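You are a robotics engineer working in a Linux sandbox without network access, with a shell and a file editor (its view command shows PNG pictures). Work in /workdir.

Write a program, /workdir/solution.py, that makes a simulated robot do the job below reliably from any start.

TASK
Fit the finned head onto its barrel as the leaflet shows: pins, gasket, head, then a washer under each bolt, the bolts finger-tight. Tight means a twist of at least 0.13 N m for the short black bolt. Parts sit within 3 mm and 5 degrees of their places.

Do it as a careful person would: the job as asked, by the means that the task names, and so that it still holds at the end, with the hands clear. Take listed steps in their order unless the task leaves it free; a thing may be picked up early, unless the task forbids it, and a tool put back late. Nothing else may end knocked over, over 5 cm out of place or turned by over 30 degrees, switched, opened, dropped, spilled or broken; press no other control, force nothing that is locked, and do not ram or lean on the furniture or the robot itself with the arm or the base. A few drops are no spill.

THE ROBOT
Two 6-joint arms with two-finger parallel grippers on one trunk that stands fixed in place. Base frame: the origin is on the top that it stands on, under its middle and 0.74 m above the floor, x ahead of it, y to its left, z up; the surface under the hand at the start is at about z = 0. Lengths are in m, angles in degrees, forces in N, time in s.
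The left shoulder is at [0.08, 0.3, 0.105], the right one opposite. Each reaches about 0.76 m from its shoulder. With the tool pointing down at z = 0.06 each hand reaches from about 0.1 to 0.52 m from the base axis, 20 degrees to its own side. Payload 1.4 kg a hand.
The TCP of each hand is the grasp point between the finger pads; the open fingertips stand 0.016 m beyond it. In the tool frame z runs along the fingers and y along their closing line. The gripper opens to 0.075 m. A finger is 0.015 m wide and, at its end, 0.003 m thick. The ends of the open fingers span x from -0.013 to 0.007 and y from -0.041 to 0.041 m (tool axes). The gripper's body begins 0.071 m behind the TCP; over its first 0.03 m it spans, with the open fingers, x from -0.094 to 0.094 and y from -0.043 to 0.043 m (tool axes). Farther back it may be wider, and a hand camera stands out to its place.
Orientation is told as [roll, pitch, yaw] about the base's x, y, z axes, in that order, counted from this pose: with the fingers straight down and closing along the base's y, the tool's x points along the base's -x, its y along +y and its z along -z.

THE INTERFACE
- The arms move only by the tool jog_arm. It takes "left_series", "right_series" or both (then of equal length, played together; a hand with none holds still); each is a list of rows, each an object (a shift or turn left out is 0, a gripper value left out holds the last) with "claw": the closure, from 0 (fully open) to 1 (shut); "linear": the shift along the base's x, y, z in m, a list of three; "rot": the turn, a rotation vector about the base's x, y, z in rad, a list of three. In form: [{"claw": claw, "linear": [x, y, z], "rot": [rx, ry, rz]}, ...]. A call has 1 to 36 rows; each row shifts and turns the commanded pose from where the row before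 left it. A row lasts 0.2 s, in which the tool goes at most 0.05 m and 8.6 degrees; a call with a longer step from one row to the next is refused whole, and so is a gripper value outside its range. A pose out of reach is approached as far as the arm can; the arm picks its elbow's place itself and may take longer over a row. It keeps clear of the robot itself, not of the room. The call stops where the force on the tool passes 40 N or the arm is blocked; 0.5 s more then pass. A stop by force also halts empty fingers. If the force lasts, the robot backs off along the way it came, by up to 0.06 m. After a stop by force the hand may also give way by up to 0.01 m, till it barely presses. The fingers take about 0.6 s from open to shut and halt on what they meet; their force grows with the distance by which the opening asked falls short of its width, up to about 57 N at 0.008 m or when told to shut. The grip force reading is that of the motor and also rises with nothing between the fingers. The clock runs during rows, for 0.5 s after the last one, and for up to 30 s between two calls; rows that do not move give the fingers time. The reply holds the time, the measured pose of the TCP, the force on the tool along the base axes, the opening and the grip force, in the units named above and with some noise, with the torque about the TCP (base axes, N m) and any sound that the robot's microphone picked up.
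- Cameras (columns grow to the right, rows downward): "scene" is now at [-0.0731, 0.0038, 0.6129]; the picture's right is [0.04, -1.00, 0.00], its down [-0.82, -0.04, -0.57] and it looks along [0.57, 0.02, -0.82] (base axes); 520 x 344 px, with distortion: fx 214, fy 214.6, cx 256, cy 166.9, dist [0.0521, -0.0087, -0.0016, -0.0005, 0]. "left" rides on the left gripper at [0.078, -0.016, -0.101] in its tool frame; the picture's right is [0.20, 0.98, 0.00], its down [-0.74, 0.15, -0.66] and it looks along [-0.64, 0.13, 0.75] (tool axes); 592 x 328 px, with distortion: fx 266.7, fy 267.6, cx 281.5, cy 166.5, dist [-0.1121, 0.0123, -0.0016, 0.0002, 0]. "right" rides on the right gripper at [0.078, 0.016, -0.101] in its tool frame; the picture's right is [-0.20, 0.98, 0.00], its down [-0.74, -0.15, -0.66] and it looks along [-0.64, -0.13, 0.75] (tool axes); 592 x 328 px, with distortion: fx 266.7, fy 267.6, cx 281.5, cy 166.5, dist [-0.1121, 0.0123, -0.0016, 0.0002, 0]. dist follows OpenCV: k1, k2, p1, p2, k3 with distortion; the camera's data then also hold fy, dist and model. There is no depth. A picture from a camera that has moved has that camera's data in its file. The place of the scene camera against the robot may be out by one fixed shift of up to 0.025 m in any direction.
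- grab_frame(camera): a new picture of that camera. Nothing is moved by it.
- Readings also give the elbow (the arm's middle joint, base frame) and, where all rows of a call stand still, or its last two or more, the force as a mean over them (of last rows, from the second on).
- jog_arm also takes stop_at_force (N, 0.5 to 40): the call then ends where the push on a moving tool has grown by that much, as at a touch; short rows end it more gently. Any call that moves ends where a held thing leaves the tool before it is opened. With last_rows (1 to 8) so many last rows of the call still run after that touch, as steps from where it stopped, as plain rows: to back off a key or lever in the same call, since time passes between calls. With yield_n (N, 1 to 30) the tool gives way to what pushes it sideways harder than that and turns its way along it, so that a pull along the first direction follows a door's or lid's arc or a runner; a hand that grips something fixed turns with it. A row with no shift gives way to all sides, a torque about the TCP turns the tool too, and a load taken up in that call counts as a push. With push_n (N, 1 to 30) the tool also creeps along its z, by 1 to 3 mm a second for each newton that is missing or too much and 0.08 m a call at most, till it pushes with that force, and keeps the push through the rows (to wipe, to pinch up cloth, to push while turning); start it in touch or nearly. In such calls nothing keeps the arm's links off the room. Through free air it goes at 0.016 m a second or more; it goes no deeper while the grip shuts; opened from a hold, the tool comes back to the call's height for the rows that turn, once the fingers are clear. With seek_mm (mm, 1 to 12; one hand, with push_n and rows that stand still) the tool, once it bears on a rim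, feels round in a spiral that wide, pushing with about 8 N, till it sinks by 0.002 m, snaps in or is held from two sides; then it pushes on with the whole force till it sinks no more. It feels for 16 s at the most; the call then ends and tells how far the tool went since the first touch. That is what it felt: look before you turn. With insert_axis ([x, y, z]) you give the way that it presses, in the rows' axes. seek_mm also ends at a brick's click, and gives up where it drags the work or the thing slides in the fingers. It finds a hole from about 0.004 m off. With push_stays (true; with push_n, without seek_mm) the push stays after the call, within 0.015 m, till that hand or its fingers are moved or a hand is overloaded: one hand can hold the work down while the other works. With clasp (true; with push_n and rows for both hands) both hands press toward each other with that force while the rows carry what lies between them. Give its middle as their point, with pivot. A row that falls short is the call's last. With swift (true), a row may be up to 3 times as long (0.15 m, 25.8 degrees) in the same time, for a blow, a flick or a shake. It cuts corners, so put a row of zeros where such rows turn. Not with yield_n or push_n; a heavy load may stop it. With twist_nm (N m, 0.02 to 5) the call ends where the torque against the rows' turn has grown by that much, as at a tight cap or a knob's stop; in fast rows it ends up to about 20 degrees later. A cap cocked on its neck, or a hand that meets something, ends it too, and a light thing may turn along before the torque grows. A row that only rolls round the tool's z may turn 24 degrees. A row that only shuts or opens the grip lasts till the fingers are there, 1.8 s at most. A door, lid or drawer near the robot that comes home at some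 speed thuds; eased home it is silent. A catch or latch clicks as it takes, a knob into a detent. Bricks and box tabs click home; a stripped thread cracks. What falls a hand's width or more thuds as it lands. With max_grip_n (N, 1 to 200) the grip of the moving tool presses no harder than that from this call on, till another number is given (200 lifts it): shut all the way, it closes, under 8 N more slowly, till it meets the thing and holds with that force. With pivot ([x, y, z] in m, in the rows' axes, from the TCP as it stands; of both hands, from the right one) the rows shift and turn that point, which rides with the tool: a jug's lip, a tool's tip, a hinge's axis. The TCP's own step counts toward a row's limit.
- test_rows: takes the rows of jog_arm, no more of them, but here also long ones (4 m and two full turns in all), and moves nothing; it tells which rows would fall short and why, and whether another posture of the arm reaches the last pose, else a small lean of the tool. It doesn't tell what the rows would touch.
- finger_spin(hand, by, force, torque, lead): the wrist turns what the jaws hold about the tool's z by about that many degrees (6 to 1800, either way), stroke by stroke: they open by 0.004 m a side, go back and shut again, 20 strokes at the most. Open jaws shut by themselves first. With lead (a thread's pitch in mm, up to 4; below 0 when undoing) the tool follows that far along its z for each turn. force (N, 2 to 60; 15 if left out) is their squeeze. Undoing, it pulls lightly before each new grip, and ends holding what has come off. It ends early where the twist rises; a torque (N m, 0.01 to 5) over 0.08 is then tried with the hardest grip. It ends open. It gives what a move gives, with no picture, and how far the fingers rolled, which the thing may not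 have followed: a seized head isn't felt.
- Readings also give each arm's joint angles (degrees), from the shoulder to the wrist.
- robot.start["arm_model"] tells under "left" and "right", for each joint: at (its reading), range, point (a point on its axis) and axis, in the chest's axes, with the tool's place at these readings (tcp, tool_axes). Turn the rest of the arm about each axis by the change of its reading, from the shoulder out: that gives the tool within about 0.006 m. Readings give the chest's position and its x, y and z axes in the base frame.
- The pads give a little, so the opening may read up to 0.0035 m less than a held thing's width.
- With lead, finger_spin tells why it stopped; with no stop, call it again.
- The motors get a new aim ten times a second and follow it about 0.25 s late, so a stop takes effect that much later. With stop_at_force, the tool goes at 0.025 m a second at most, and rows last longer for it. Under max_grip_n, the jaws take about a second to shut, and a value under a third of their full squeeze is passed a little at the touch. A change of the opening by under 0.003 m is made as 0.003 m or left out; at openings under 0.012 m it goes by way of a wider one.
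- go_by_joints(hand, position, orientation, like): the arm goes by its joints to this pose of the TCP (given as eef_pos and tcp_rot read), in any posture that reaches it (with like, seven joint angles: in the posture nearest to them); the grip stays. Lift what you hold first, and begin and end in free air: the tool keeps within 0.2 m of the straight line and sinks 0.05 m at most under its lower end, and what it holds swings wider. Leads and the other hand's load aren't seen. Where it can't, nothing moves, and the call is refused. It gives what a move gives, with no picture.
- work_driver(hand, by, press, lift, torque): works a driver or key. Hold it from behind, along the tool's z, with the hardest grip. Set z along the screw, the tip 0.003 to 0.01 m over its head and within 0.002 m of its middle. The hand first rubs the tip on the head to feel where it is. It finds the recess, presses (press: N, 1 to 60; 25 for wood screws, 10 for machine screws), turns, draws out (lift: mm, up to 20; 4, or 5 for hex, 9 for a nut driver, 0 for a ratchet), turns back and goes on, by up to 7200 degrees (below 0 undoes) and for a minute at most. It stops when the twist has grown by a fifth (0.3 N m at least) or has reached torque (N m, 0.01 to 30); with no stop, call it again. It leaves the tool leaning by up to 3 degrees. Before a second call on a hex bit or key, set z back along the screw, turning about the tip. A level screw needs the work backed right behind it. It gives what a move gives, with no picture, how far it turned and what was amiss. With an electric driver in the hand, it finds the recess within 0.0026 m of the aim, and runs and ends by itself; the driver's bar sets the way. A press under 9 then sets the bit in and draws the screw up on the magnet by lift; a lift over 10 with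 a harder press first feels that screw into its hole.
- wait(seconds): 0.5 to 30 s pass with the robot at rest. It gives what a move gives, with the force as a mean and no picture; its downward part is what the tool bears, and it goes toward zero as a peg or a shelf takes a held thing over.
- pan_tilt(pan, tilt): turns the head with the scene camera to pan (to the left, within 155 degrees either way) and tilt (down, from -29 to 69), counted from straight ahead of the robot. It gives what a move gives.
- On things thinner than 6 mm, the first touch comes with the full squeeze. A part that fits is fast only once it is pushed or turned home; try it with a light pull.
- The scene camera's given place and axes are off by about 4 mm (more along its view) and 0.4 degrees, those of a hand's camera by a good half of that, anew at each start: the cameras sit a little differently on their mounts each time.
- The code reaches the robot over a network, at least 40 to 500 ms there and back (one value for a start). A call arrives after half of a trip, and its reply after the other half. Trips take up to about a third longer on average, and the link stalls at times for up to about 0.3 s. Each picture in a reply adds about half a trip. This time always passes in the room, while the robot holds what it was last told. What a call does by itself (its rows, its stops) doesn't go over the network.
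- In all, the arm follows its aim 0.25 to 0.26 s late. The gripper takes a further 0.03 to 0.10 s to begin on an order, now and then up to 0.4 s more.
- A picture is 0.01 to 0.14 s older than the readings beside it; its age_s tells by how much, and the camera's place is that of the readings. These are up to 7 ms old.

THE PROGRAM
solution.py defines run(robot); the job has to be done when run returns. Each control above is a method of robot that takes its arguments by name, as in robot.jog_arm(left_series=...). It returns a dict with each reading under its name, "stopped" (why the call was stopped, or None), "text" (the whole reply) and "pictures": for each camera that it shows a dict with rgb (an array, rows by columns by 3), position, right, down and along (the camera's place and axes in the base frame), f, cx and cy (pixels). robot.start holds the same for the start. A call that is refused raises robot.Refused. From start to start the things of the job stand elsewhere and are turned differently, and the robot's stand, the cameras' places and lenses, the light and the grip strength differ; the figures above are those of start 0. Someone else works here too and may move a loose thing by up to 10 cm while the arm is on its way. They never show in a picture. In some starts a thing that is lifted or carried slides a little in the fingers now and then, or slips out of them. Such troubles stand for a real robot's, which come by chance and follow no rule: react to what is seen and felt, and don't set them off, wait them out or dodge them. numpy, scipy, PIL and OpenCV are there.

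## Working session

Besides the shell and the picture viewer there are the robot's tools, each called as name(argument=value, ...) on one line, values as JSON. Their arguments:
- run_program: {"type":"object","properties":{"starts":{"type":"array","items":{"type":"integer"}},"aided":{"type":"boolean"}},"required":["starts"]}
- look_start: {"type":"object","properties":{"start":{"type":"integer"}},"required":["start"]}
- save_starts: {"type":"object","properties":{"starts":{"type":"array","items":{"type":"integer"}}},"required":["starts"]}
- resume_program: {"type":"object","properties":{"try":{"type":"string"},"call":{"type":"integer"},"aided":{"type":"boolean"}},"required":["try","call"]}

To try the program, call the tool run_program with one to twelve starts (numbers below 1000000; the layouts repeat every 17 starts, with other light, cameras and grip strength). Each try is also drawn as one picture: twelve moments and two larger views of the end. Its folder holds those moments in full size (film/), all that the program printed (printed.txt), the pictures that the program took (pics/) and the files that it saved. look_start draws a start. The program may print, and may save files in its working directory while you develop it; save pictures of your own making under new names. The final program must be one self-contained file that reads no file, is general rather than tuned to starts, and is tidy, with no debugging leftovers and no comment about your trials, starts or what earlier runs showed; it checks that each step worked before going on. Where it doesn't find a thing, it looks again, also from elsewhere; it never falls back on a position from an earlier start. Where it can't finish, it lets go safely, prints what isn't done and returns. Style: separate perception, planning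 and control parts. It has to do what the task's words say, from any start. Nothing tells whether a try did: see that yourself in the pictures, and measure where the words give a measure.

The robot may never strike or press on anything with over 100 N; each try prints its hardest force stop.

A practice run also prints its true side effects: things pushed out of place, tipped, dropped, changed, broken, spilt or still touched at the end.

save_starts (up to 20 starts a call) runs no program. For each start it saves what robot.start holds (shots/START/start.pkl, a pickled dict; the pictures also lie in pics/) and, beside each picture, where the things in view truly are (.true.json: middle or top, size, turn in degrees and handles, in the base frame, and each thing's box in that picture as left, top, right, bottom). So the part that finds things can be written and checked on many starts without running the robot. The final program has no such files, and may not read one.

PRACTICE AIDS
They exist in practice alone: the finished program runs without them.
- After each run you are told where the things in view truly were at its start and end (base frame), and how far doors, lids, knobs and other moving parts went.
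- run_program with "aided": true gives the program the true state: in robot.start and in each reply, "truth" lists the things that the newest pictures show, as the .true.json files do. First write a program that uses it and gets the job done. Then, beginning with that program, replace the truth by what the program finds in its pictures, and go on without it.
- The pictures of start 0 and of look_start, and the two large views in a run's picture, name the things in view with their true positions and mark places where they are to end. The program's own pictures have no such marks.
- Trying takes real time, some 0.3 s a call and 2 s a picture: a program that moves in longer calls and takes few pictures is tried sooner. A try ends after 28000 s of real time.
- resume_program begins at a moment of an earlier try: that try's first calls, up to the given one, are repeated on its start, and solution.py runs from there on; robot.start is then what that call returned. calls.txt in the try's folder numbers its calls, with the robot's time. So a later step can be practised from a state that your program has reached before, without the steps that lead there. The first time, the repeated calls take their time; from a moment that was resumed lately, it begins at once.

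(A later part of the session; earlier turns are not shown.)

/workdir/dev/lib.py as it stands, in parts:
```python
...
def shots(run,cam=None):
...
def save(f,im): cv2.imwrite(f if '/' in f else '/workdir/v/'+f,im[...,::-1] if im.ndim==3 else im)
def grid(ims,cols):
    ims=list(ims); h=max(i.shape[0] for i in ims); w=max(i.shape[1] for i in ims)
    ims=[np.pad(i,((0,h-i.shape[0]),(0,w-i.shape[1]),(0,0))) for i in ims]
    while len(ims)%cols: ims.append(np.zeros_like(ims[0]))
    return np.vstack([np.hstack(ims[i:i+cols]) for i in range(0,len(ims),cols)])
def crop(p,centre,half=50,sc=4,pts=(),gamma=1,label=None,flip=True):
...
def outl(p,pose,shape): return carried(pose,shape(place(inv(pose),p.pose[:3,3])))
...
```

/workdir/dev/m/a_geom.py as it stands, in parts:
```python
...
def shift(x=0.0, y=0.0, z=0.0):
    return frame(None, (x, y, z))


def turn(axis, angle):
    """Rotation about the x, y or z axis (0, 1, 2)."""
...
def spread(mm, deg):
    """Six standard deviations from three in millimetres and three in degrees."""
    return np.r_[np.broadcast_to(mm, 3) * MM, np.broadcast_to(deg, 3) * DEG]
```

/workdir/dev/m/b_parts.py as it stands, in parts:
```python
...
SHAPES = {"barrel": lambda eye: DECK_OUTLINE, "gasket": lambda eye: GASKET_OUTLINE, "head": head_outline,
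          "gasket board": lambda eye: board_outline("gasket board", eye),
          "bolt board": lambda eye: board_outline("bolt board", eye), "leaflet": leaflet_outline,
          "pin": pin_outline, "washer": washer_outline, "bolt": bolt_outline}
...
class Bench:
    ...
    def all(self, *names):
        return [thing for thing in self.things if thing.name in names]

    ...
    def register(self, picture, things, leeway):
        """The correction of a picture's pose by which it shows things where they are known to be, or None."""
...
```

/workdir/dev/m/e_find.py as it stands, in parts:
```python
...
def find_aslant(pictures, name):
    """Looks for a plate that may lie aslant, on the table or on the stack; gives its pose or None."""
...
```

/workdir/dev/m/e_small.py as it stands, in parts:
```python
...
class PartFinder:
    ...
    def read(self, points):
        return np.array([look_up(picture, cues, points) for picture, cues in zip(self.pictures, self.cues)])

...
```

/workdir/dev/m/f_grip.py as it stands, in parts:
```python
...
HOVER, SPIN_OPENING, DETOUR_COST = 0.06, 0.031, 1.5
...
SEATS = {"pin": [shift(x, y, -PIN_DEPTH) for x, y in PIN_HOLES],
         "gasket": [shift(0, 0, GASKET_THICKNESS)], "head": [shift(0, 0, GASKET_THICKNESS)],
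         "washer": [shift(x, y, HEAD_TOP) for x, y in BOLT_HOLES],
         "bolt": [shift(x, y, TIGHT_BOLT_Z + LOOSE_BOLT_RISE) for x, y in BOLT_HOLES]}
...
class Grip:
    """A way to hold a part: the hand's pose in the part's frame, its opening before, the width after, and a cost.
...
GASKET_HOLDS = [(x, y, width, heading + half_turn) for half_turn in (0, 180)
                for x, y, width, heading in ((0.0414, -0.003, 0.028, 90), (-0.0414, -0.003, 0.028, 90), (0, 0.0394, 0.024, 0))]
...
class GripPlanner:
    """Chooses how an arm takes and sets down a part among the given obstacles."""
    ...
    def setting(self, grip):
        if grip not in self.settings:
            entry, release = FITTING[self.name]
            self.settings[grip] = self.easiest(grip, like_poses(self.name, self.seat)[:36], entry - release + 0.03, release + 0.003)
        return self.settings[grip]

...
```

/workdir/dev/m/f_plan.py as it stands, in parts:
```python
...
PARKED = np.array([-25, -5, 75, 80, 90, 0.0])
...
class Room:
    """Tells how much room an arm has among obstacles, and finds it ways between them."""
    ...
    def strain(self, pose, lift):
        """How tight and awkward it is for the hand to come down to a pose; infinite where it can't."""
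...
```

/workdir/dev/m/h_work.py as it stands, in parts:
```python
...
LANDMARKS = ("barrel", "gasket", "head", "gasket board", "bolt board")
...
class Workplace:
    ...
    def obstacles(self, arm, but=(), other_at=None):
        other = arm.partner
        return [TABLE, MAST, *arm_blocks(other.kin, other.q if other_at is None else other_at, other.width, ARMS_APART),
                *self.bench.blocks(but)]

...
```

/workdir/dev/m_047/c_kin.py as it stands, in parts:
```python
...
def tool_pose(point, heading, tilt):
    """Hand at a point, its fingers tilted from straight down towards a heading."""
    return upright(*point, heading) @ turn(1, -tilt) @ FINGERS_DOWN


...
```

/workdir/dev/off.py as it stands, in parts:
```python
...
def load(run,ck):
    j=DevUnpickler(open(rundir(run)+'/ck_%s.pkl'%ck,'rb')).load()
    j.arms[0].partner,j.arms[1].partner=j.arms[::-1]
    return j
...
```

```bash
cd /workdir/dev; for s in 105 106 110 112 113; do echo "== $s"; sed -n '/INJECT/,$p' ../runs/049_start$s/out.txt | grep -v "^   at \[" | cut -c1-170 | head -32; done
```

```text
== 105
[116 236s c24] INJECT drop gasket share 0.73
   [stop] 117 jog_arm INJECTED: the held thing left the tool
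trying again, because the arm INJECTED: the held thing left the tool
[125 259s c25]    view merit 2.64 sight [ 0.03 -0.15 -0.13]
[127 265s c26]    view merit 4.58 sight [ 0.12  0.07 -0.14]
[127 265s c26]    inspect gasket score 0.62 shown 0.92 [-0.18 -0.43 -2.01 -0.06 -0.05 -0.  ] {vs true [-46.2 -74.9  37. ] tilt 43}
[127 265s c26]    copper 0.03
[133 280s c27]    register 4 162 score 0.56 [-0.54  1.13  0.58  0.19 -0.13  0.03]
[133 280s c28]    aslant 0.20 0.67 paint 0.55 tilt 6.6 [261.26 133.21  29.61] {vs true [  0.4 -73.9 -22.9] tilt 43}
[133 280s c31]    aslant 0.66 0.83 paint 1.00 tilt 42.5 [275.53 191.65  57.96] {vs true [ 12.2 -16.   10.4] tilt 43}
trying again, because no grip reaches the gasket
[141 303s c34]    aslant 0.37 0.50 paint 0.52 tilt 13.9 [240.54  94.24   6.19] {vs true [ -18.2 -104.1  -46.3] tilt 43}
[141 303s c37]    aslant 0.69 0.74 paint 1.00 tilt 42.4 [276.76 191.37  58.02] {vs true [ 12.4 -16.1  10.4] tilt 43}
trying again, because no grip reaches the gasket
[149 325s c40]    aslant 0.24 0.74 paint 0.56 tilt 14.3 [277.97 182.55   4.64] {vs true [ 14.6 -25.2 -46.2] tilt 43}
[149 325s c42]    aslant 0.70 0.81 paint 1.00 tilt 42.2 [277.12 191.12  57.93] {vs true [ 12.4 -16.4  10.3] tilt 43}
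[151 333s c43] gasket score 0.66 shown 0.97 [-0.84 -1.    0.28 -0.26 -0.   -0.11]
trying again, because no grip reaches the gasket
[157 350s c46]    aslant 0.19 0.72 paint 0.60 tilt 20.1 [294.69 164.58   7.69] {vs true [ 31.9 -42.1 -45.5] tilt 43}
[157 350s c49]    aslant 0.57 0.81 paint 0.96 tilt 41.7 [277.78 190.85  57.46] {vs true [ 12.4 -16.7   9.8] tilt 43}
[159 359s c50] gasket score 0.69 shown 0.89 [-0.92 -0.97  0.12 -0.48  0.18 -0.28]
trying again, because no grip reaches the gasket
[165 376s c52]    aslant 0.25 0.55 paint 0.58 tilt 10.0 [249.76 173.46  92.78] {vs true [-13.8 -32.3  37.9] tilt 43}
[165 376s c55]    aslant 0.69 0.85 paint 1.00 tilt 42.2 [278.59 190.59  57.68] {vs true [ 12.7 -16.9  10.1] tilt 43}
trying again, because no grip reaches the gasket
[174 403s c57]    register 4 239 score 0.66 [ 0.13 -0.34  0.13 -0.05  0.02  0.04]
[174 403s c59]    aslant 0.22 0.71 paint 0.62 tilt 11.9 [310.35 142.32  32.34] {vs true [ 46.3 -65.  -22.1] tilt 43}
[174 403s c62]    aslant 0.70 0.81 paint 1.00 tilt 42.2 [278.42 190.57  57.99] {vs true [ 12.7 -16.9  10.4] tilt 43}
trying again, because no grip reaches the gasket
Traceback (most recent call last):
  File "solution.py", line 2739, in persist
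    return step(*arguments)
== 106
[124 285s c29] INJECT drop gasket share 0.68
   [stop] 125 jog_arm INJECTED: the held thing left the tool
trying again, because the arm INJECTED: the held thing left the tool
[133 308s c30]    view merit 2.59 sight [ 0.05 -0.14 -0.13]
[135 316s c31]    view merit 4.58 sight [ 0.11  0.11 -0.12]
[135 316s c31]    inspect gasket score 0.68 shown 0.91 [ 0.49  0.04 -1.35 -0.19  0.01  0.04] {vs true [-11.9 -97.   35.6] tilt 34}
[135 316s c31]    copper 0.03
[141 336s c32]    register 4 145 score 0.55 [-0.13  0.07  0.27  0.13  0.01 -0.  ]
[141 336s c32]    register 4 212 score 0.64 [ 1.11  0.38  1.02  0.13  0.15 -0.07]
[141 336s c36]    aslant 0.72 0.70 paint 0.98 tilt 33.8 [363.32 135.57  59.64] {vs true [ 14.  -13.9   9.6] tilt 34}
[143 344s c37] gasket score 0.64 shown 1.00 [-0.48 -1.17 -0.13 -0.02 -0.47 -0.09]
[143 344s c37] PLAN gasket left cost 2.3  at [363.85 134.14  60.57] tilt 35 -> 10
[145 350s c37]    look gasket score 0.83 shown 0.84 [-1.5  -0.66 -0.24 -0.01 -0.39 -0.16]
[147 353s c37]    look gasket score 0.81 shown 0.88 [-0.05  0.08 -0.2   0.03  0.06  0.  ]
[150 359s c37]    at grip [-0.04 -0.38  0.24  0.25 -0.29 -0.2 ] F [-0.5 -0.2 -0.4]
[151 361s c37]    gripped 0.0293
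[154 372s c39]    view merit 1.10 sight [ 0.11  0.3  -0.12]
[157 377s c39]    own fit 0.75 0.80 [-0.1  -1.61  0.13  0.15 -0.08  1.94]
[157 377s c39]    measure gasket score 0.67 shown 0.76 [ 1.42  0.87 -1.51 -0.66  0.22 -0.01] {vs true [-0.1 -0.1  0.1] tilt 1}
[164 387s c39]    own fit 0.73 0.80 [ 0.04 -0.18  0.18 -0.14 -0.12  0.09]
[164 387s c39]    measure gasket score 0.73 shown 0.80 [ 0.54  1.06 -1.56 -0.39 -0.36 -0.11] {vs true [ 0.7 -0.3 -0. ] tilt 0}
[164 387s c39]    miss [-1.1   0.32 -0.48 -0.01 -0.65 -0.21] {vs true [ 0.7 -0.3 -0. ] tilt 0}
[170 394s c39]    own fit 0.77 0.80 [ 0.03 -0.04  0.08  0.03 -0.09 -0.1 ]
[170 394s c39]    measure gasket score 0.65 shown 0.78 [ 1.23  1.2  -1.46 -0.27 -0.05 -0.2 ] {vs true [-0.2 -0.6 -0.5] tilt 1}
[170 394s c39]    miss [ 0.77  0.53 -0.04  0.22 -0.74  0.02] {vs true [-0.2 -0.6 -0.5] tilt 1}
[174 399s c39]    own fit 0.75 0.80 [-0.05  0.09 -0.13  0.03  0.01  0.03]
[174 399s c39]    measure gasket score 0.68 shown 0.80 [ 0.22  0.86 -1.46 -0.37 -0.22 -0.01] {vs true [ 0.7  0.4 -0.5] tilt 0}
[174 399s c39]    miss [-1.13 -0.42  0.02 -0.1  -0.66 -0.22] {vs true [ 0.7  0.4 -0.5] tilt 0}
[180 406s c39]    own fit 0.75 0.80 [ 0.07  0.01  0.04  0.05 -0.03 -0.1 ]
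[180 406s c39]    measure gasket score 0.64 shown 0.77 [ 1.06  0.9  -1.44 -0.35 -0.13 -0.07] {vs true [ 0.6 -0.1  0.3] tilt 1}
[180 406s c39]    miss [ 0.98  0.08  0.19  0.17 -0.9   0.06] {vs true [ 0.6 -0.1  0.3] tilt 1}
[184 410s c39]    own fit 0.74 0.80 [-0.06  0.01 -0.08  0.01  0.01  0.05]
== 110
[143 359s c37] INJECT drop gasket share 0.78
   [stop] 144 jog_arm INJECTED: the held thing left the tool
trying again, because the arm INJECTED: the held thing left the tool
[152 388s c38]    view merit 2.57 sight [ 0.11  0.08 -0.12]
[154 397s c39]    view merit 4.63 sight [-0.07 -0.15 -0.13]
[154 397s c39]    inspect gasket score 0.67 shown 0.90 [ 0.11  0.14 -0.88 -0.2   0.21  0.21] {vs true [-115.   -72.5   82.1] tilt 6}
[154 397s c39]    copper 0.00
[160 409s c41]    aslant 0.85 0.84 paint 0.96 tilt 6.5 [371.27 121.16  10.63] {vs true [-0.1  0.3  0.6] tilt 6}
[162 414s c42] PLAN gasket left cost 0.8  at [376.54 120.75   9.97] tilt -5 -> 0
[164 422s c42]    look gasket score 0.87 shown 0.91 [ 0.26 -0.68  0.5  -0.32 -0.03 -0.12]
[166 425s c42]    look gasket score 0.88 shown 0.90 [ 0.15 -0.14 -0.48 -0.26 -0.12 -0.02]
[169 431s c42]    at grip [-0.12  0.18 -0.71  0.21  0.53 -0.43] F [ 0.2  0.6 -1.3]
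[170 433s c43]    gripped 0.0292
[173 442s c44]    view merit 1.96 sight [ 0.11  0.21 -0.2 ]
[176 448s c44]    slipped? support 0.33 -> 0.69 [ 0.08 -2.56 -0.51  2.79 -1.2   1.07]
[176 448s c44]    own fit 0.77 0.84 [ 0.  0.  0. -0. -0. -0.]
[176 448s c44]    measure gasket score 0.85 shown 0.78 [-0.72  0.49  0.   -0.14 -0.26 -0.04] {vs true [-1.2 -0.5 -0.1] tilt 3}
[181 455s c44]    own fit 0.82 0.84 [ 0.   -0.1   0.08 -0.13 -0.1  -0.05]
[181 455s c44]    measure gasket score 0.75 shown 0.77 [-1.13  1.24  0.02  0.05 -0.23 -0.13] {vs true [-0.6 -0.2 -0. ] tilt 1}
[181 455s c44]    miss [ 0.49  0.51 -0.59 -0.08 -0.5   0.21] {vs true [-0.6 -0.2 -0. ] tilt 1}
[184 457s c44]    own fit 0.83 0.84 [-0.    0.01 -0.02 -0.    0.01  0.02]
[184 457s c44]    measure gasket score 0.75 shown 0.77 [-1.16  0.9   0.32  0.13 -0.2  -0.17] {vs true [-1.  -1.1  1.2] tilt 0}
[184 457s c44]    miss [-0.07  0.34 -0.76 -0.17 -0.4   0.31] {vs true [-1.  -1.1  1.2] tilt 0}
[185 461s c44]    lowered to 4.1 F [-1.5  1.1  2.5] [ 0.08 -0.42] 0.0288
[190 467s c44]    inspect gasket score 0.84 shown 0.93 [ 0.22 -0.26  0.61 -0.02  0.45 -0.13] {vs true [ 0.1 -0.9  0.5] tilt 0}
[190 467s c44]    copper 0.97
[191 469s c44] CHECKPOINT s3 call 191
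[193 478s c44] end; real 546 s
== 112
[120 269s c25] INJECT drop gasket share 0.90
   [stop] 121 jog_arm INJECTED: the held thing left the tool
trying again, because the arm INJECTED: the held thing left the tool
[129 292s c26]    view merit 2.62 sight [ 0.16  0.04 -0.15]
[131 298s c27]    view merit 4.60 sight [ 0.05 -0.17 -0.13]
[131 298s c27]    inspect gasket score 0.67 shown 0.96 [-0.72  0.19 -1.57  0.01  0.22  0.08] {vs true [-33.7 -74.8  38.5] tilt 66}
[131 298s c27]    copper 0.05
[137 318s c28]    register 4 210 score 0.59 [-0.01  0.64  0.71 -0.06  0.06 -0.01]
[137 318s c31]    aslant 0.21 0.62 paint 0.50 tilt 30.8 [348.07  73.99  66.54] {vs true [ 28.3 -79.    8.9] tilt 66}
trying again, because the gasket isn't found
[148 342s c31]    view merit 2.67 sight [ 0.1   0.09 -0.12]
[150 348s c32]    view merit 4.66 sight [ 0.15 -0.05 -0.11]
[150 348s c32]    inspect gasket score 0.66 shown 0.95 [-0.31  0.17 -1.79  0.04 -0.05  0.09] {vs true [-33.3 -74.8  38.2] tilt 66}
[150 348s c32]    copper 0.04
[156 364s c33]    register 4 144 score 0.64 [-0.12 -0.29  0.23  0.08  0.04 -0.21]
trying again, because the gasket isn't found
[167 386s c37]    view merit 2.73 sight [ 0.1   0.1  -0.13]
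[169 392s c37]    view merit 4.65 sight [ 0.15 -0.05 -0.11]
[169 392s c37]    inspect gasket score 0.64 shown 0.95 [-0.36  0.01 -2.27  0.17 -0.09  0.12] {vs true [-33.4 -75.   37.7] tilt 66}
[169 392s c37]    copper 0.03
[175 408s c40]    aslant 0.64 0.73 paint 0.72 tilt 65.6 [335.72 145.39  52.05] {vs true [22.5 -1.2  0.5] tilt 66}
trying again, because no grip reaches the gasket
[183 426s c43]    aslant 0.25 0.80 paint 0.64 tilt 15.2 [337.89 120.22  -1.39] {vs true [ 14.2 -35.7 -55.4] tilt 66}
[183 426s c46]    aslant 0.71 0.71 paint 1.00 tilt 65.2 [336.18 145.36  52.27] {vs true [22.7 -1.4  0.7] tilt 66}
trying again, because no grip reaches the gasket
[191 449s c52]    aslant 0.30 0.77 paint 0.83 tilt 60.7 [337.3  144.89  52.36] {vs true [12.8 -6.8 10.2] tilt 66}
trying again, because the gasket isn't found
[206 485s c53]    aslant 0.27 0.25 paint 0.52 tilt 5.4 [335.15  31.27  19.62] {vs true [  21.7 -113.9  -33.5] tilt 66}
trying again, because the gasket isn't found
Traceback (most recent call last):
  File "solution.py", line 2739, in persist
    return step(*arguments)
== 113
[204 486s c57] INJECT drop gasket share 0.91
   [stop] 205 jog_arm INJECTED: the held thing left the tool
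trying again, because the arm INJECTED: the held thing left the tool
[213 510s c58]    view merit 2.77 sight [-0.07 -0.15 -0.13]
[215 519s c59]    view merit 4.70 sight [ 0.12  0.1  -0.12]
[215 519s c59]    inspect gasket score 0.67 shown 0.98 [-0.15  0.31 -1.76 -0.05 -0.17  0.12] {vs true [ -24.  -136.5   70.2] tilt 180}
[215 519s c59]    copper 0.00
[221 538s c60]    register 4 435 score 0.64 [-0.53 -0.03 -0.11 -0.08 -0.02  0.12]
[221 538s c61]    aslant 0.71 0.67 paint 0.99 tilt 0.5 [314.05 178.53  20.04] {vs true [ 3.7 22.4  0.1] tilt 180}
[223 544s c62] PLAN gasket left cost 4.3  at [314.76 178.9   20.09] tilt 5 -> 4
[225 548s c62]    look gasket score 0.90 shown 0.97 [ 0.12 -0.09  0.39 -0.22 -0.06  0.02]
[227 551s c63]    look gasket score 0.90 shown 0.95 [ 0.09 -0.03  0.03 -0.    0.02 -0.  ]
[230 557s c63]    at grip [ 0.26  0.37  0.23  0.19  0.18 -0.68] F [ 0.7 -0.2  0.9]
[231 559s c63]    touched down [-0.01  0.16 -1.1   0.17  0.41 -0.72] F [0.  0.2 1.3]
[232 561s c63]    gripped 0.0284
[235 572s c64]    register 1 251 score 0.94 [ 3.23 -0.7   0.47 -0.14 -0.12  0.13]
[235 572s c64]    view merit 1.19 sight [ 0.13  0.3  -0.24]
   [stop] 236 jog_arm stopped in row 9 (left hand): the held thing left the tool; the commanded pose is now the measured one
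trying again, because the arm stopped in row 9 (left hand): the held thing left the tool
[248 602s c65]    register 4 152 score 0.64 [0.09 0.05 0.28 0.   0.   0.14]
[248 602s c67]    aslant 0.79 0.88 paint 0.96 tilt 7.4 [328.18 167.05  17.58] {vs true [ 8.4 21.2  0.7] tilt 173}
[250 607s c68] PLAN gasket left cost 5.9  at [329.28 166.97  17.43] tilt 4 -> 4
[252 615s c68]    look gasket score 0.92 shown 0.97 [-0.27 -0.23 -0.03  0.25  0.09  0.07]
[254 618s c68]    look gasket score 0.92 shown 0.95 [ 0.14  0.    0.16 -0.06 -0.    0.02]
[259 628s c68]    at grip [ 1.97 -0.98  1.18  0.29  0.21  1.05] F [-0.6 -0.2  0.6]
[260 629s c68]    touched down [ 2.89 -1.41 -0.72  0.28  0.2   1.05] F [-2.2  1.1  6.1]
[261 631s c68]    gripped 0.0284
[264 642s c70]    view merit 1.19 sight [ 0.13  0.3  -0.25]
[268 653s c70]    own fit 0.82 0.81 [-0.25  0.16 -0.77  0.5  -0.13  0.25]
[268 653s c70]    measure gasket score 0.80 shown 0.60 [ 0.41  0.68 -0.22 -0.07  0.09 -0.04] {vs true [-0.5 -0.4 -0.3] tilt 180}
[272 658s c70]    own fit 0.76 0.81 [ 0.06  0.11 -0.08 -0.04  0.12 -0.08]
[272 658s c70]    measure gasket score 0.83 shown 0.62 [ 0.19  0.46 -0.57 -0.25  0.03 -0.03] {vs true [-0.4  0.3 -0.2] tilt 179}
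```

```bash
cd /workdir/dev; cat off.py; cat m/f_plan.py | sed -n 1,120p; cat m/b_parts.py | sed -n 1,125p
```

```text
# offline access to checkpoints
exec(open('/workdir/dev/lib.py').read())
_say=say
exec(open('/workdir/dev/harness.py').read())
def say(*a): print('  ',*a)
def dev_miss(p): return ''
def load(run,ck):
    j=DevUnpickler(open(rundir(run)+'/ck_%s.pkl'%ck,'rb')).load()
    j.arms[0].partner,j.arms[1].partner=j.arms[::-1]
    return j
def state(j,run,n):
    x=[l[3] for l in log(run)[1:] if l[3]['n']==n][0]
    for a in j.arms: a.reading=x[a.side][0].copy(); a.play=np.zeros(6); a.width=x[a.side][2]
    return x


# ---------------------------------------------------------------- planning: room to move

def skin(corners, spacing):
    """Points all over the surface of a convex body."""
    points = []
    for a, b, c in corners[ConvexHull(corners).simplices]:
        n = int(np.ceil(max(norm(a - b), norm(b - c), norm(c - a)) / spacing))
        points += [a + (b - a) * i / n + (c - a) * j / n for i in range(n + 1) for j in range(n + 1 - i)]
    points = np.array(points)
    _, first = np.unique(np.rint(points / (0.8 * spacing)), axis=0, return_index=True)
    return np.vstack([corners, points[first]])


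FINGER_SKIN = np.vstack([skin(FINGER_HULLS[0], 0.004), skin(FINGER_HULLS[1], 0.009)])
BODY_SKIN = np.vstack([skin(box_corners((-0.094, 0.008), (-0.043, 0.043), (-0.071, -0.101)), 0.018),
                       skin(box_corners((-0.078, -0.01), (-0.034, 0.034), (-0.101, -0.2)), 0.025),
                       skin(box_corners((0, 0.075), (-0.025, 0.025), (-0.115, -0.135)), 0.025)])
WRIST_SKIN = place(turn(1, 90), np.vstack([ring(z, 0.03, 14) for z in (0.04, 0.055, 0.07, 0.085)] + [ring(0.085, 0.015, 6)]))
CAMERA_SKIN = skin(box_corners((-0.022, 0.022), (-0.022, 0.022), (-0.025, 0.002)), 0.012)
TABLE = Block.on(np.eye(4), 0.3, 0, -0.2, 0, 1.5, 1.5)
MAST = Block.rod(np.zeros(3), np.array([-0.05, 0, 0.65]), 0.05)
PARKED = np.array([-25, -5, 75, 80, 90, 0.0])
RANDOM = np.random.default_rng(0)
ARMS_APART = 0.038     # the robot itself stops arms that come too near each other


def arm_blocks(kin, q, width, margin=0.0):
    """An arm from its foot to its hand, as obstacles."""
    frames = kin.true_links(q)
    joints, hand = [f[:3, 3] for f in frames], frames[-1]
    blocks = [Block.rod(kin.base, kin.base + 0.1 * Z, 0.06), Block.rod(joints[1], joints[2], 0.045),
              Block.rod(joints[2], joints[3], 0.055), Block.rod(joints[3], joints[4], 0.045),
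              Block.on(hand, 0.008, 0, -0.2, -0.075, 0.105, 0.055),
              Block.on(hand, -0.035, 0, -0.075, -0.035, 0.043, max(width / 2 + 0.026, 0.055)),
              Block.on(hand, -0.02, 0, -0.035, -0.012, 0.027, width / 2 + 0.017),
              Block.on(hand, -0.01, 0, -0.012, 0.003, 0.017, width / 2 + 0.007),
              Block.on(hand, -0.003, 0, 0.003, 0.015, 0.01, width / 2 + 0.004),
              Block.rod(joints[4], place(frames[4], 0.06 * X), 0.03)]
    for block in blocks:
        block.margin = margin
    return blocks


class Room:
    """Tells how much room an arm has among obstacles, and finds it ways between them."""
    AMPLE = 0.07

    def __init__(self, kin, blocks, width, load=None):
        self.kin, self.blocks, self.load = kin, list(blocks), load
        self.fingers = np.vstack(both_fingers(FINGER_SKIN, width))
        self.body = np.vstack([BODY_SKIN, place(kin.nominal_mount, CAMERA_SKIN)])
        self.inverses, self.halves = np.array([b.inverse for b in self.blocks]), np.array([b.half for b in self.blocks])
        self.margins = np.array([b.margin for b in self.blocks])

    def gaps(self, points, ample=AMPLE):
        """The least distance of these points from each obstacle."""
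        middle = points.mean(0)
        beyond = np.abs(self.inverses[:, :3] @ np.r_[middle, 1]) - self.halves
        near = norm(np.maximum(beyond, 0), axis=1) < norm(points - middle, axis=1).max() + ample + self.margins
        return np.array([min(b.distance(points).min() - b.margin, ample) if n else ample for b, n in zip(self.blocks, near)])

    def all_gaps(self, q, ample=AMPLE):
        """The room of fingers, hand, limbs and load at each obstacle, and of the hand at its own arm."""
        frames = self.kin.true_links(q)
        joints = np.array([f[:3, 3] for f in frames])
        limbs = np.vstack([np.linspace(joints[2], joints[3], 7), joints[4:5]])
        fingers = place(frames[-1], self.fingers)
        body = np.vstack([place(frames[-1], self.body), place(frames[4], WRIST_SKIN)])
        own = [Block.rod(self.kin.base, self.kin.base + 0.1 * Z, 0.06), Block.rod(joints[1], joints[2], 0.045)]
        outreach = place(inv(frames[1]), joints[4])[0] - 0.02     # the wrist keeps off the first joint's axis
        gaps = [self.gaps(fingers, ample), self.gaps(body, ample), self.gaps(limbs, ample + 0.05) - 0.05,
                [min(b.distance(np.vstack([body, fingers[::20]])).min() + 0.01, ample) for b in own], [min(outreach, ample)]]
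        if self.load is not None:
            gaps.append(self.gaps(place(frames[-1], self.load), ample))
        return np.concatenate(gaps)

    def round_all(self, q, ample=AMPLE):
        return self.all_gaps(q, ample).min()

    def strain(self, pose, lift):
        """How tight and awkward it is for the hand to come down to a pose; infinite where it can't."""
        fingers = np.minimum(*[self.gaps(place(shift(0, 0, up) @ pose, self.fingers), 0.005) for up in (0, 0.008)])
        if fingers.min() < -0.0012:
            return np.inf
        q, above = self.kin.solve(pose, 4, 1), self.kin.solve(shift(0, 0, lift) @ pose, 3, 1)
        if q is None or above is None:
            return np.inf
        rest = self.all_gaps(q, 0.02)[len(self.blocks):]
        if rest.min() < 0.004:
            return np.inf
        limits = np.clip(1 - np.minimum(q - LOWER, UPPER - q) / 15, 0, 1)
        awkward = np.array([max(0, q[0] - 60) / 40, min(0, q[1]) / 40, (q[4] - 90) / 82, q[5] / 200])
        return (2 * ((1 - fingers / 0.005) ** 3).sum() + 2 * ((1 - np.minimum(rest, 0.02) / 0.02) ** 2).sum()
                + limits @ limits + awkward @ awkward)

    def passes(self, way, wanted):
        """Whether a way keeps the wanted room, save where one of its ends is tighter."""
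        ends = [(self.kin.true(q)[:3, 3], self.all_gaps(q, wanted + 0.003) - 0.002) for q in (way[0], way[-1])]
        for a, b in zip(way, way[1:]):
            count = int(np.abs(b - a).max() / 2.0) + 2
            for share in sorted(np.linspace(0, 1, count), key=lambda s: abs(s - 0.5)):
                q = a + (b - a) * share
                point = self.kin.true(q)[:3, 3]
                least = np.min([gaps + 0.2 * norm(point - end) for end, gaps in ends], 0)
                if (self.all_gaps(q, wanted + 0.003) < np.minimum(least, wanted)).any():
                    return False
        return True

    def plain_ways(self, start, goal):
        for up, down in sorted(itertools.product((0, 6, 14, 25, 40), repeat=2), key=sum):
            yield [self.lifted(start, up), self.lifted(goal, down)]
        for lift in (0, 10):
            yield [self.lifted(start, lift), np.r_[start[0], PARKED[1:]], np.r_[goal[0], PARKED[1:]], self.lifted(goal, lift)]

    def roundabout_ways(self, start, goal):
        for _ in range(150):
            blend = RANDOM.dirichlet((1, 1, 1), 6)
            via = np.clip((blend * np.c_[start, goal, PARKED]).sum(1) + RANDOM.normal(0, 8, 6), LOWER + 5, UPPER - 5)


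# ---------------------------------------------------------------- perception: the parts

# The barrel's and the gasket's frames lie in their top faces, all others at the thing's bottom
# (a bolt's at its tip). The fronts point along -y.
BOARD_Z, DECK_Z, GASKET_Z = 0.008, 0.090, 0.024
GASKET_THICKNESS, BOSS_HEIGHT, WASHER_THICKNESS = 0.002, 0.032, 0.004
PIN_LENGTH, PIN_DEPTH, SHANK_LENGTH, FLANGE_TOP, BOLT_LENGTH = 0.024, 0.012, 0.045, 0.0463, 0.058
BOLT_HOLES = np.array([(0.038, 0.034), (-0.038, 0.034), (-0.038, -0.034), (0.038, -0.034)])
PIN_HOLES = np.array([(0.043, -0.008), (-0.043, -0.008)])
LEAFLET_FOOT, LEAFLET_TOP = np.array([0.2105, -0.0925, 0.013]), np.array([0.2105, 0.054, 0.265])

# Boxes are (x, y, low, high, half x, half y), cylinders (x, y, low, high, radius).
BODIES = {
    "barrel": [(0, 0, -0.09, 0, 0.058, 0.054), (0, 0, -0.09, -0.076, 0.085, 0.072)],
    "gasket": [(0, 0, -0.002, 0, 0.056, 0.052), (0, -0.063, -0.002, 0, 0.014, 0.011)],
    "head": [(0, 0, 0, BOSS_HEIGHT, 0.056, 0.052), (0, 0, 0, 0.0522, 0.014), (0, 0, 0, 0.0555, 0.0093)],
    "gasket board": [(0, 0, 0, 0.008, 0.105, 0.105), (0.07, -0.0025, 0.008, 0.0182, 0.014, 0.045),
                     (-0.0045, 0.01, 0.008, 0.022, 0.005, 0.06), (-0.0665, 0.01, 0.008, 0.022, 0.005, 0.06)],
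    "bolt board": [(0, 0, 0, 0.008, 0.135, 0.105), (0, 0.075, 0.008, 0.038, 0.1, 0.014),
                   (0.0555, -0.021, 0.008, 0.016, 0.004, 0.06), (0.1055, -0.021, 0.008, 0.016, 0.004, 0.06)],
    "pin": [(0, 0, 0, PIN_LENGTH, 0.005)],
    "washer": [(0, 0, 0, WASHER_THICKNESS, 0.0115)],
    "bolt": [(0, 0, 0.0012, SHANK_LENGTH, 0.00473), (0, 0, SHANK_LENGTH, FLANGE_TOP, 0.01035),
             (0, 0, FLANGE_TOP, BOLT_LENGTH, 0.0088)]}


def plate_outline(bolt_hole, pin_hole, bore, shade):
    return np.vstack([arc(x, y, 0, bolt_hole, 16, shade) for x, y in BOLT_HOLES]
                     + [arc(x, y, 0, pin_hole, 16, shade) for x, y in PIN_HOLES]
                     + [arc(0, 0, 0, bore, 40), rounded_box(0.056, 0.052, 0.012, 0)])


def head_top():
    fins = [segment((k * 0.0102 + s * 0.0015, -s * half, 0.03), (k * 0.0102 + s * 0.0015, s * half, 0.03), count, 1)
            for k in range(-5, 6) for s in (1, -1) for half, count in [(0.05, 10) if abs(k) < 3 else (0.018, 4)]]
    bosses = [arc(x, y, BOSS_HEIGHT, radius, count, shade) for x, y in BOLT_HOLES
              for radius, count, shade in ((0.0135, 26, 0), (0.0056, 16, -1))]
    return np.vstack(fins + bosses + [arc(0, 0, 0.0522, 0.014, 24), arc(0, 0, 0.0555, 0.0093, 20)])


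DECK_OUTLINE = plate_outline(0.0052, 0.00506, 0.026, -1)
GASKET_OUTLINE = plate_outline(0.0056, 0.00525, 0.02675, 0)
HEAD_OUTLINE = head_top()


def head_outline(eye):
    return unhidden(HEAD_OUTLINE, eye, BODIES["head"][1:] + [(x, y, 0, BOSS_HEIGHT, 0.0135) for x, y in BOLT_HOLES])


def board_outline(name, eye):
    board, rack = BODIES[name][:2]
    return np.vstack([box_edges(*board, eye, 120), box_edges(*rack, eye, 70, -1)])


def leaflet_outline(eye):
    corners = np.array([LEAFLET_FOOT, LEAFLET_TOP, LEAFLET_TOP * (-1, 1, 1), LEAFLET_FOOT * (-1, 1, 1)])
    return np.vstack([segment(a, b, 30, 1) for a, b in zip(corners, np.roll(corners, -1, 0))])


def pin_outline(eye):
    rings = [arc(0, 0, z, radius, 14) for z, radius in ((0, 0.0038), (0.0011, 0.005), (0.0229, 0.005), (0.024, 0.0038))]
    outline = unhidden(np.vstack(rings + [flanks(0, 0, 0.0011, 0.0229, 0.005, eye, 12)]), eye, [(0, 0, 0.0011, 0.0229, 0.005)])
    streak = flanks(*unit(eye[:2]) * 0.0048, 0.0011, 0.0229, 0.0014, eye, 12, 1)
    return np.vstack([outline, streak]) if abs(unit(eye)[2]) < 0.45 else outline


def washer_outline(eye):
    top, bottom = (WASHER_THICKNESS, 0.0005) if eye[2] > 0 else (0, WASHER_THICKNESS - 0.0005)
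    rings = [arc(0, 0, top, 0.0115, 30), arc(0, 0, top, 0.0052, 20), arc(0, 0, bottom, 0.0114, 30)]
    return unhidden(np.vstack(rings), eye, [(0, 0, *sorted((top, bottom)), 0.0114)])


def bolt_outline(eye):
    shank, flange, hexagon = BODIES["bolt"]
    edges = [flanks(*shank, eye, 20, -1), flanks(*flange, eye, 1, -1), arc(0, 0, shank[2], shank[4], 14),
             arc(0, 0, flange[2], flange[4], 24), arc(0, 0, flange[3], flange[4], 24), arc(0, 0, BOLT_LENGTH, hexagon[4], 14)]
    return unhidden(np.vstack(edges), eye, BODIES["bolt"])


SHAPES = {"barrel": lambda eye: DECK_OUTLINE, "gasket": lambda eye: GASKET_OUTLINE, "head": head_outline,
          "gasket board": lambda eye: board_outline("gasket board", eye),
          "bolt board": lambda eye: board_outline("bolt board", eye), "leaflet": leaflet_outline,
          "pin": pin_outline, "washer": washer_outline, "bolt": bolt_outline}

# One finger, in the tool's frame with its pad at y = 0: its outline and its two convex pieces.
FINGER_EDGE = np.array([(-50.5, 2.16, -36.0), (-6.29, -0.46, 13.13), (5.32, 0.14, 15.27), (6.22, 2.62, 15.24),
                        (6.4, 7.43, -12.55), (6.51, 22.36, -48.46), (3.28, 26.32, -52.48)]) * MM
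FINGER_HULLS = [np.array([(6.5, 0, 15.5), (6.5, 2.7, 15.5), (-6.5, 0, 13.5), (-6.5, 2.7, 13.5), (7, 7.5, -12),
                          (7, 0, -12), (-29, 0, -12), (-25, 7, -12)]) * MM,
                np.array([(7, 7.5, -12), (7, 0, -12), (-29, 0, -12), (-25, 7, -12), (7, 25, -54), (7, 26, -66),
                          (7, 0, -71), (-64, 0, -52), (-55, 24, -52), (-64, 0, -71), (-55, 24, -71)]) * MM]


def both_fingers(points, width):
    return [(points + Y * width / 2) * (1, side, 1) for side in (1, -1)]


def finger_outline(width):
    return np.vstack([segment(a, b, count, shade) for corners, shade in zip(both_fingers(FINGER_EDGE, width), (1, -1))
                      for a, b, count in zip(corners, corners[1:], (16, 4, 2, 10, 16, 3))])


def hand_hulls(width):
    """The convex pieces of a hand that its own camera sees, in the tool's frame."""
    rail = np.array(list(itertools.product((-0.05, 0.008), np.linspace(-0.055, 0.055, 5), (-0.061, -0.075))))
    return [piece for hull in FINGER_HULLS for piece in both_fingers(hull, width)] + [rail]


class Block:
    """A solid: a box, or a cylinder about its z axis. An arm has to keep a margin from it."""
    margin = 0.0

    def __init__(self, pose, half, is_round=False):
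        self.pose, self.inverse, self.half, self.is_round = pose, inv(pose), np.array(half, float), is_round

    @classmethod
    def on(cls, base, x, y, low, high, half_x, half_y=None):
        return cls(base @ shift(x, y, (low + high) / 2), (half_x, half_y or half_x, (high - low) / 2), half_y is None)

    @classmethod
    def rod(cls, a, b, radius):
        pose = twist(np.r_[(a + b) / 2, aligning(Z + 1e-9 * X, b - a)])
        return cls(pose, (radius, radius, norm(b - a) / 2 + 0.8 * radius), True)
```

```bash
cd /workdir/dev; cat > t1.py <<'EOF'
exec(open('off.py').read())
import sys
def case(run,ns):
    j=load(run,'s2'); S=[p for p in shots(run) if p.n in ns and p.cam!='scene']
    j.bench.things=[t for t in j.bench.things if t.name!='gasket']
    for p in S:
        c=j.bench.register(p,j.bench.all(*LANDMARKS),spread(1.2,.3)); p.pose=p.pose if c is None else c@p.pose
    return j,find_aslant(S,'gasket'),S
out={}
for run,ns in (('049_start105',range(128,134)),('049_start112',range(178,184))):
    j,pose,S=case(run,ns); out[run]=pose
    print(pose)
    save('a%s.png'%run[-3:],grid([crop(p,pose[:3,3],(120,90),2,[outl(p,pose,SHAPES['gasket'])]) for p in S],3))
pickle.dump(out,open('lean.pkl','wb'))
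EOF
OMP_NUM_THREADS=1 python3 t1.py; python3 -c "
import cv2,numpy as np
cv2.imwrite('/workdir/v/a.png',np.vstack([cv2.imread('/workdir/v/a105.png'),cv2.imread('/workdir/v/a112.png')]))"
```

```text
      register 4 162 score 0.56 [-0.54  1.13  0.58  0.19 -0.13  0.03]
      aslant 0.20 0.67 paint 0.55 tilt 6.6 [261.26 133.21  29.61] 
      aslant 0.66 0.83 paint 1.00 tilt 42.5 [275.53 191.65  57.96] 
[[ 0.84 -0.51  0.19  0.28]
 [ 0.29  0.7   0.65  0.19]
 [-0.47 -0.49  0.74  0.06]
 [ 0.    0.    0.    1.  ]]
      aslant 0.25 0.80 paint 0.64 tilt 14.6 [337.47 119.77  -1.44] 
      aslant 0.70 0.71 paint 1.00 tilt 65.2 [335.8  145.25  52.19] 
[[ 0.01 -1.    0.03  0.34]
 [ 0.42  0.03  0.91  0.15]
 [-0.91  0.    0.42  0.05]
 [ 0.    0.    0.    1.  ]]
```

View /workdir/v/a.png

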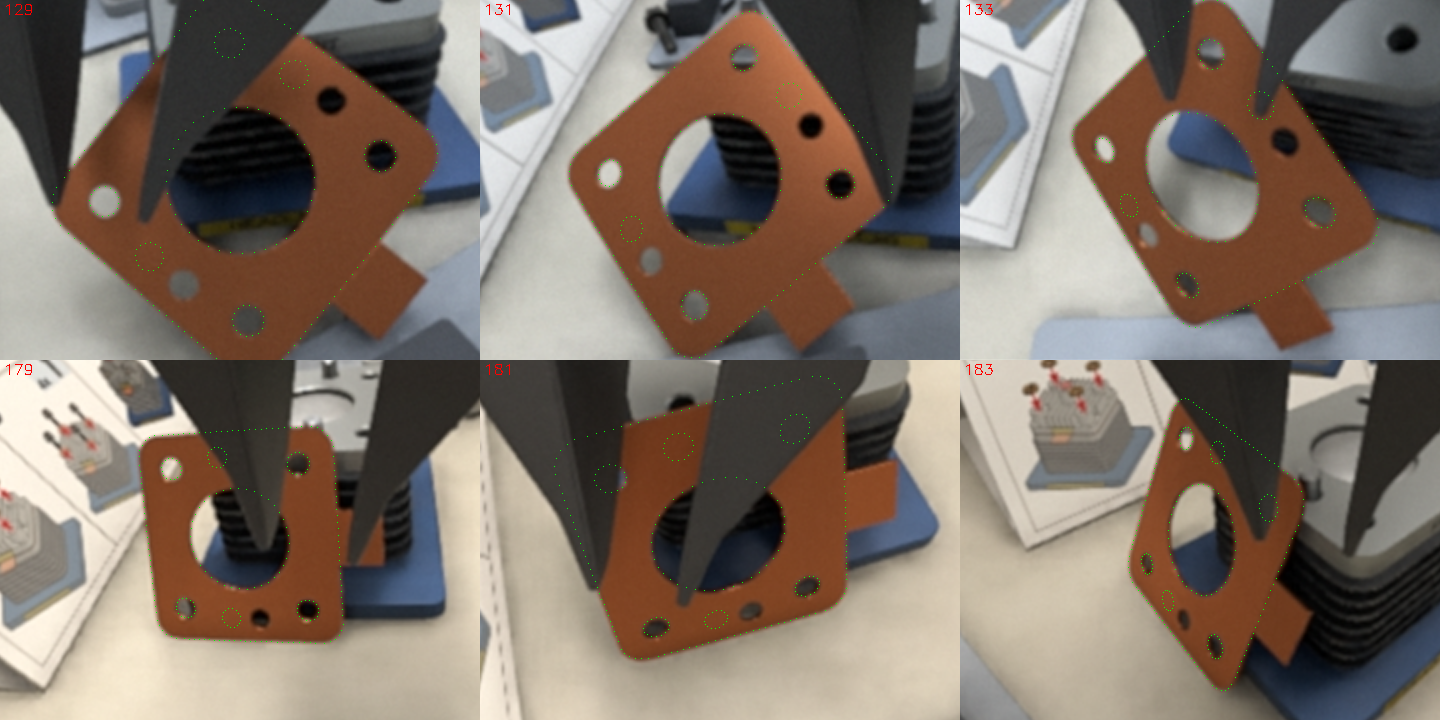

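```bash
cd /workdir/dev; cat > t2.py <<'EOF'
exec(open('off.py').read())
out=pickle.load(open('lean.pkl','rb'))
for run,pose in out.items():
    j=load(run,'s2'); j.bench.things=[t for t in j.bench.things if t.name!='gasket']
    pose=pose@turn(2,180)
    goal=j.bench['barrel'].pose@SEATS['gasket'][0]
    for arm in j.arms:
        P=GripPlanner(arm,'gasket',goal,j.obstacles(arm,[],PARKED))
        room=Room(arm.kin,P.blocks,0.043)
        for x,y,w,h in GASKET_HOLDS:
            for lean in (-30,-20,-10,0,10,20,30,40):
                g=Grip(tool_pose((x,y,-.001),h,lean)@shift(.002,0,-.0095),.043,w)
                hand=pose@g.pose
                if hand[2,2]<-.2:
                    s=room.strain(hand,HOVER)
                    if np.isfinite(s): print(run[-3:],arm.side,x,y,h,lean,'down %.2f slope %.2f strain %.1f set %.1f'%(hand[2,2],hand[2,1],s,P.setting(g)[0]))
EOF
OMP_NUM_THREADS=1 python3 t2.py
```

```text
105 left 0.0414 -0.003 90 20 down -0.53 slope -0.47 strain 4.1 set 1.9
105 left 0.0414 -0.003 90 30 down -0.39 slope -0.47 strain 3.5 set 3.1
105 left -0.0414 -0.003 90 -10 down -0.81 slope -0.47 strain 0.3 set inf
105 left -0.0414 -0.003 90 0 down -0.74 slope -0.47 strain 0.4 set 0.2
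105 left -0.0414 -0.003 90 10 down -0.64 slope -0.47 strain 0.7 set 0.7
105 left 0 0.0394 0 -30 down -0.87 slope 0.49 strain 1.3 set inf
105 left -0.0414 -0.003 270 0 down -0.74 slope 0.47 strain 0.6 set 0.6
105 left -0.0414 -0.003 270 10 down -0.81 slope 0.47 strain 0.4 set inf
105 left 0 0.0394 180 0 down -0.74 slope -0.49 strain 0.3 set 0.2
105 left 0 0.0394 180 10 down -0.81 slope -0.49 strain 0.2 set 0.7
105 left 0 0.0394 180 20 down -0.85 slope -0.49 strain 0.2 set 1.6
105 left 0 0.0394 180 30 down -0.87 slope -0.49 strain 0.2 set 2.8
105 left 0 0.0394 180 40 down -0.86 slope -0.49 strain 0.4 set 4.0
112 left 0.0414 -0.003 90 -10 down -0.41 slope -0.91 strain 0.7 set inf
112 left 0.0414 -0.003 90 0 down -0.42 slope -0.91 strain 0.9 set inf
112 left 0.0414 -0.003 90 10 down -0.41 slope -0.91 strain 1.4 set 0.7
112 left 0.0414 -0.003 90 20 down -0.39 slope -0.91 strain 2.3 set 1.6
112 left 0.0414 -0.003 90 30 down -0.36 slope -0.91 strain 3.4 set 2.7
112 left 0 0.0394 0 -30 down -0.82 slope -0.00 strain 0.3 set inf
112 left 0 0.0394 0 -20 down -0.70 slope -0.00 strain 0.5 set inf
112 left 0 0.0394 0 -10 down -0.57 slope -0.00 strain 2.0 set inf
112 left 0 0.0394 180 10 down -0.57 slope 0.00 strain 1.8 set inf
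112 left 0 0.0394 180 20 down -0.70 slope 0.00 strain 0.5 set inf
112 left 0 0.0394 180 30 down -0.82 slope 0.00 strain 0.4 set inf
112 left 0 0.0394 180 40 down -0.90 slope 0.00 strain 0.3 set inf
```

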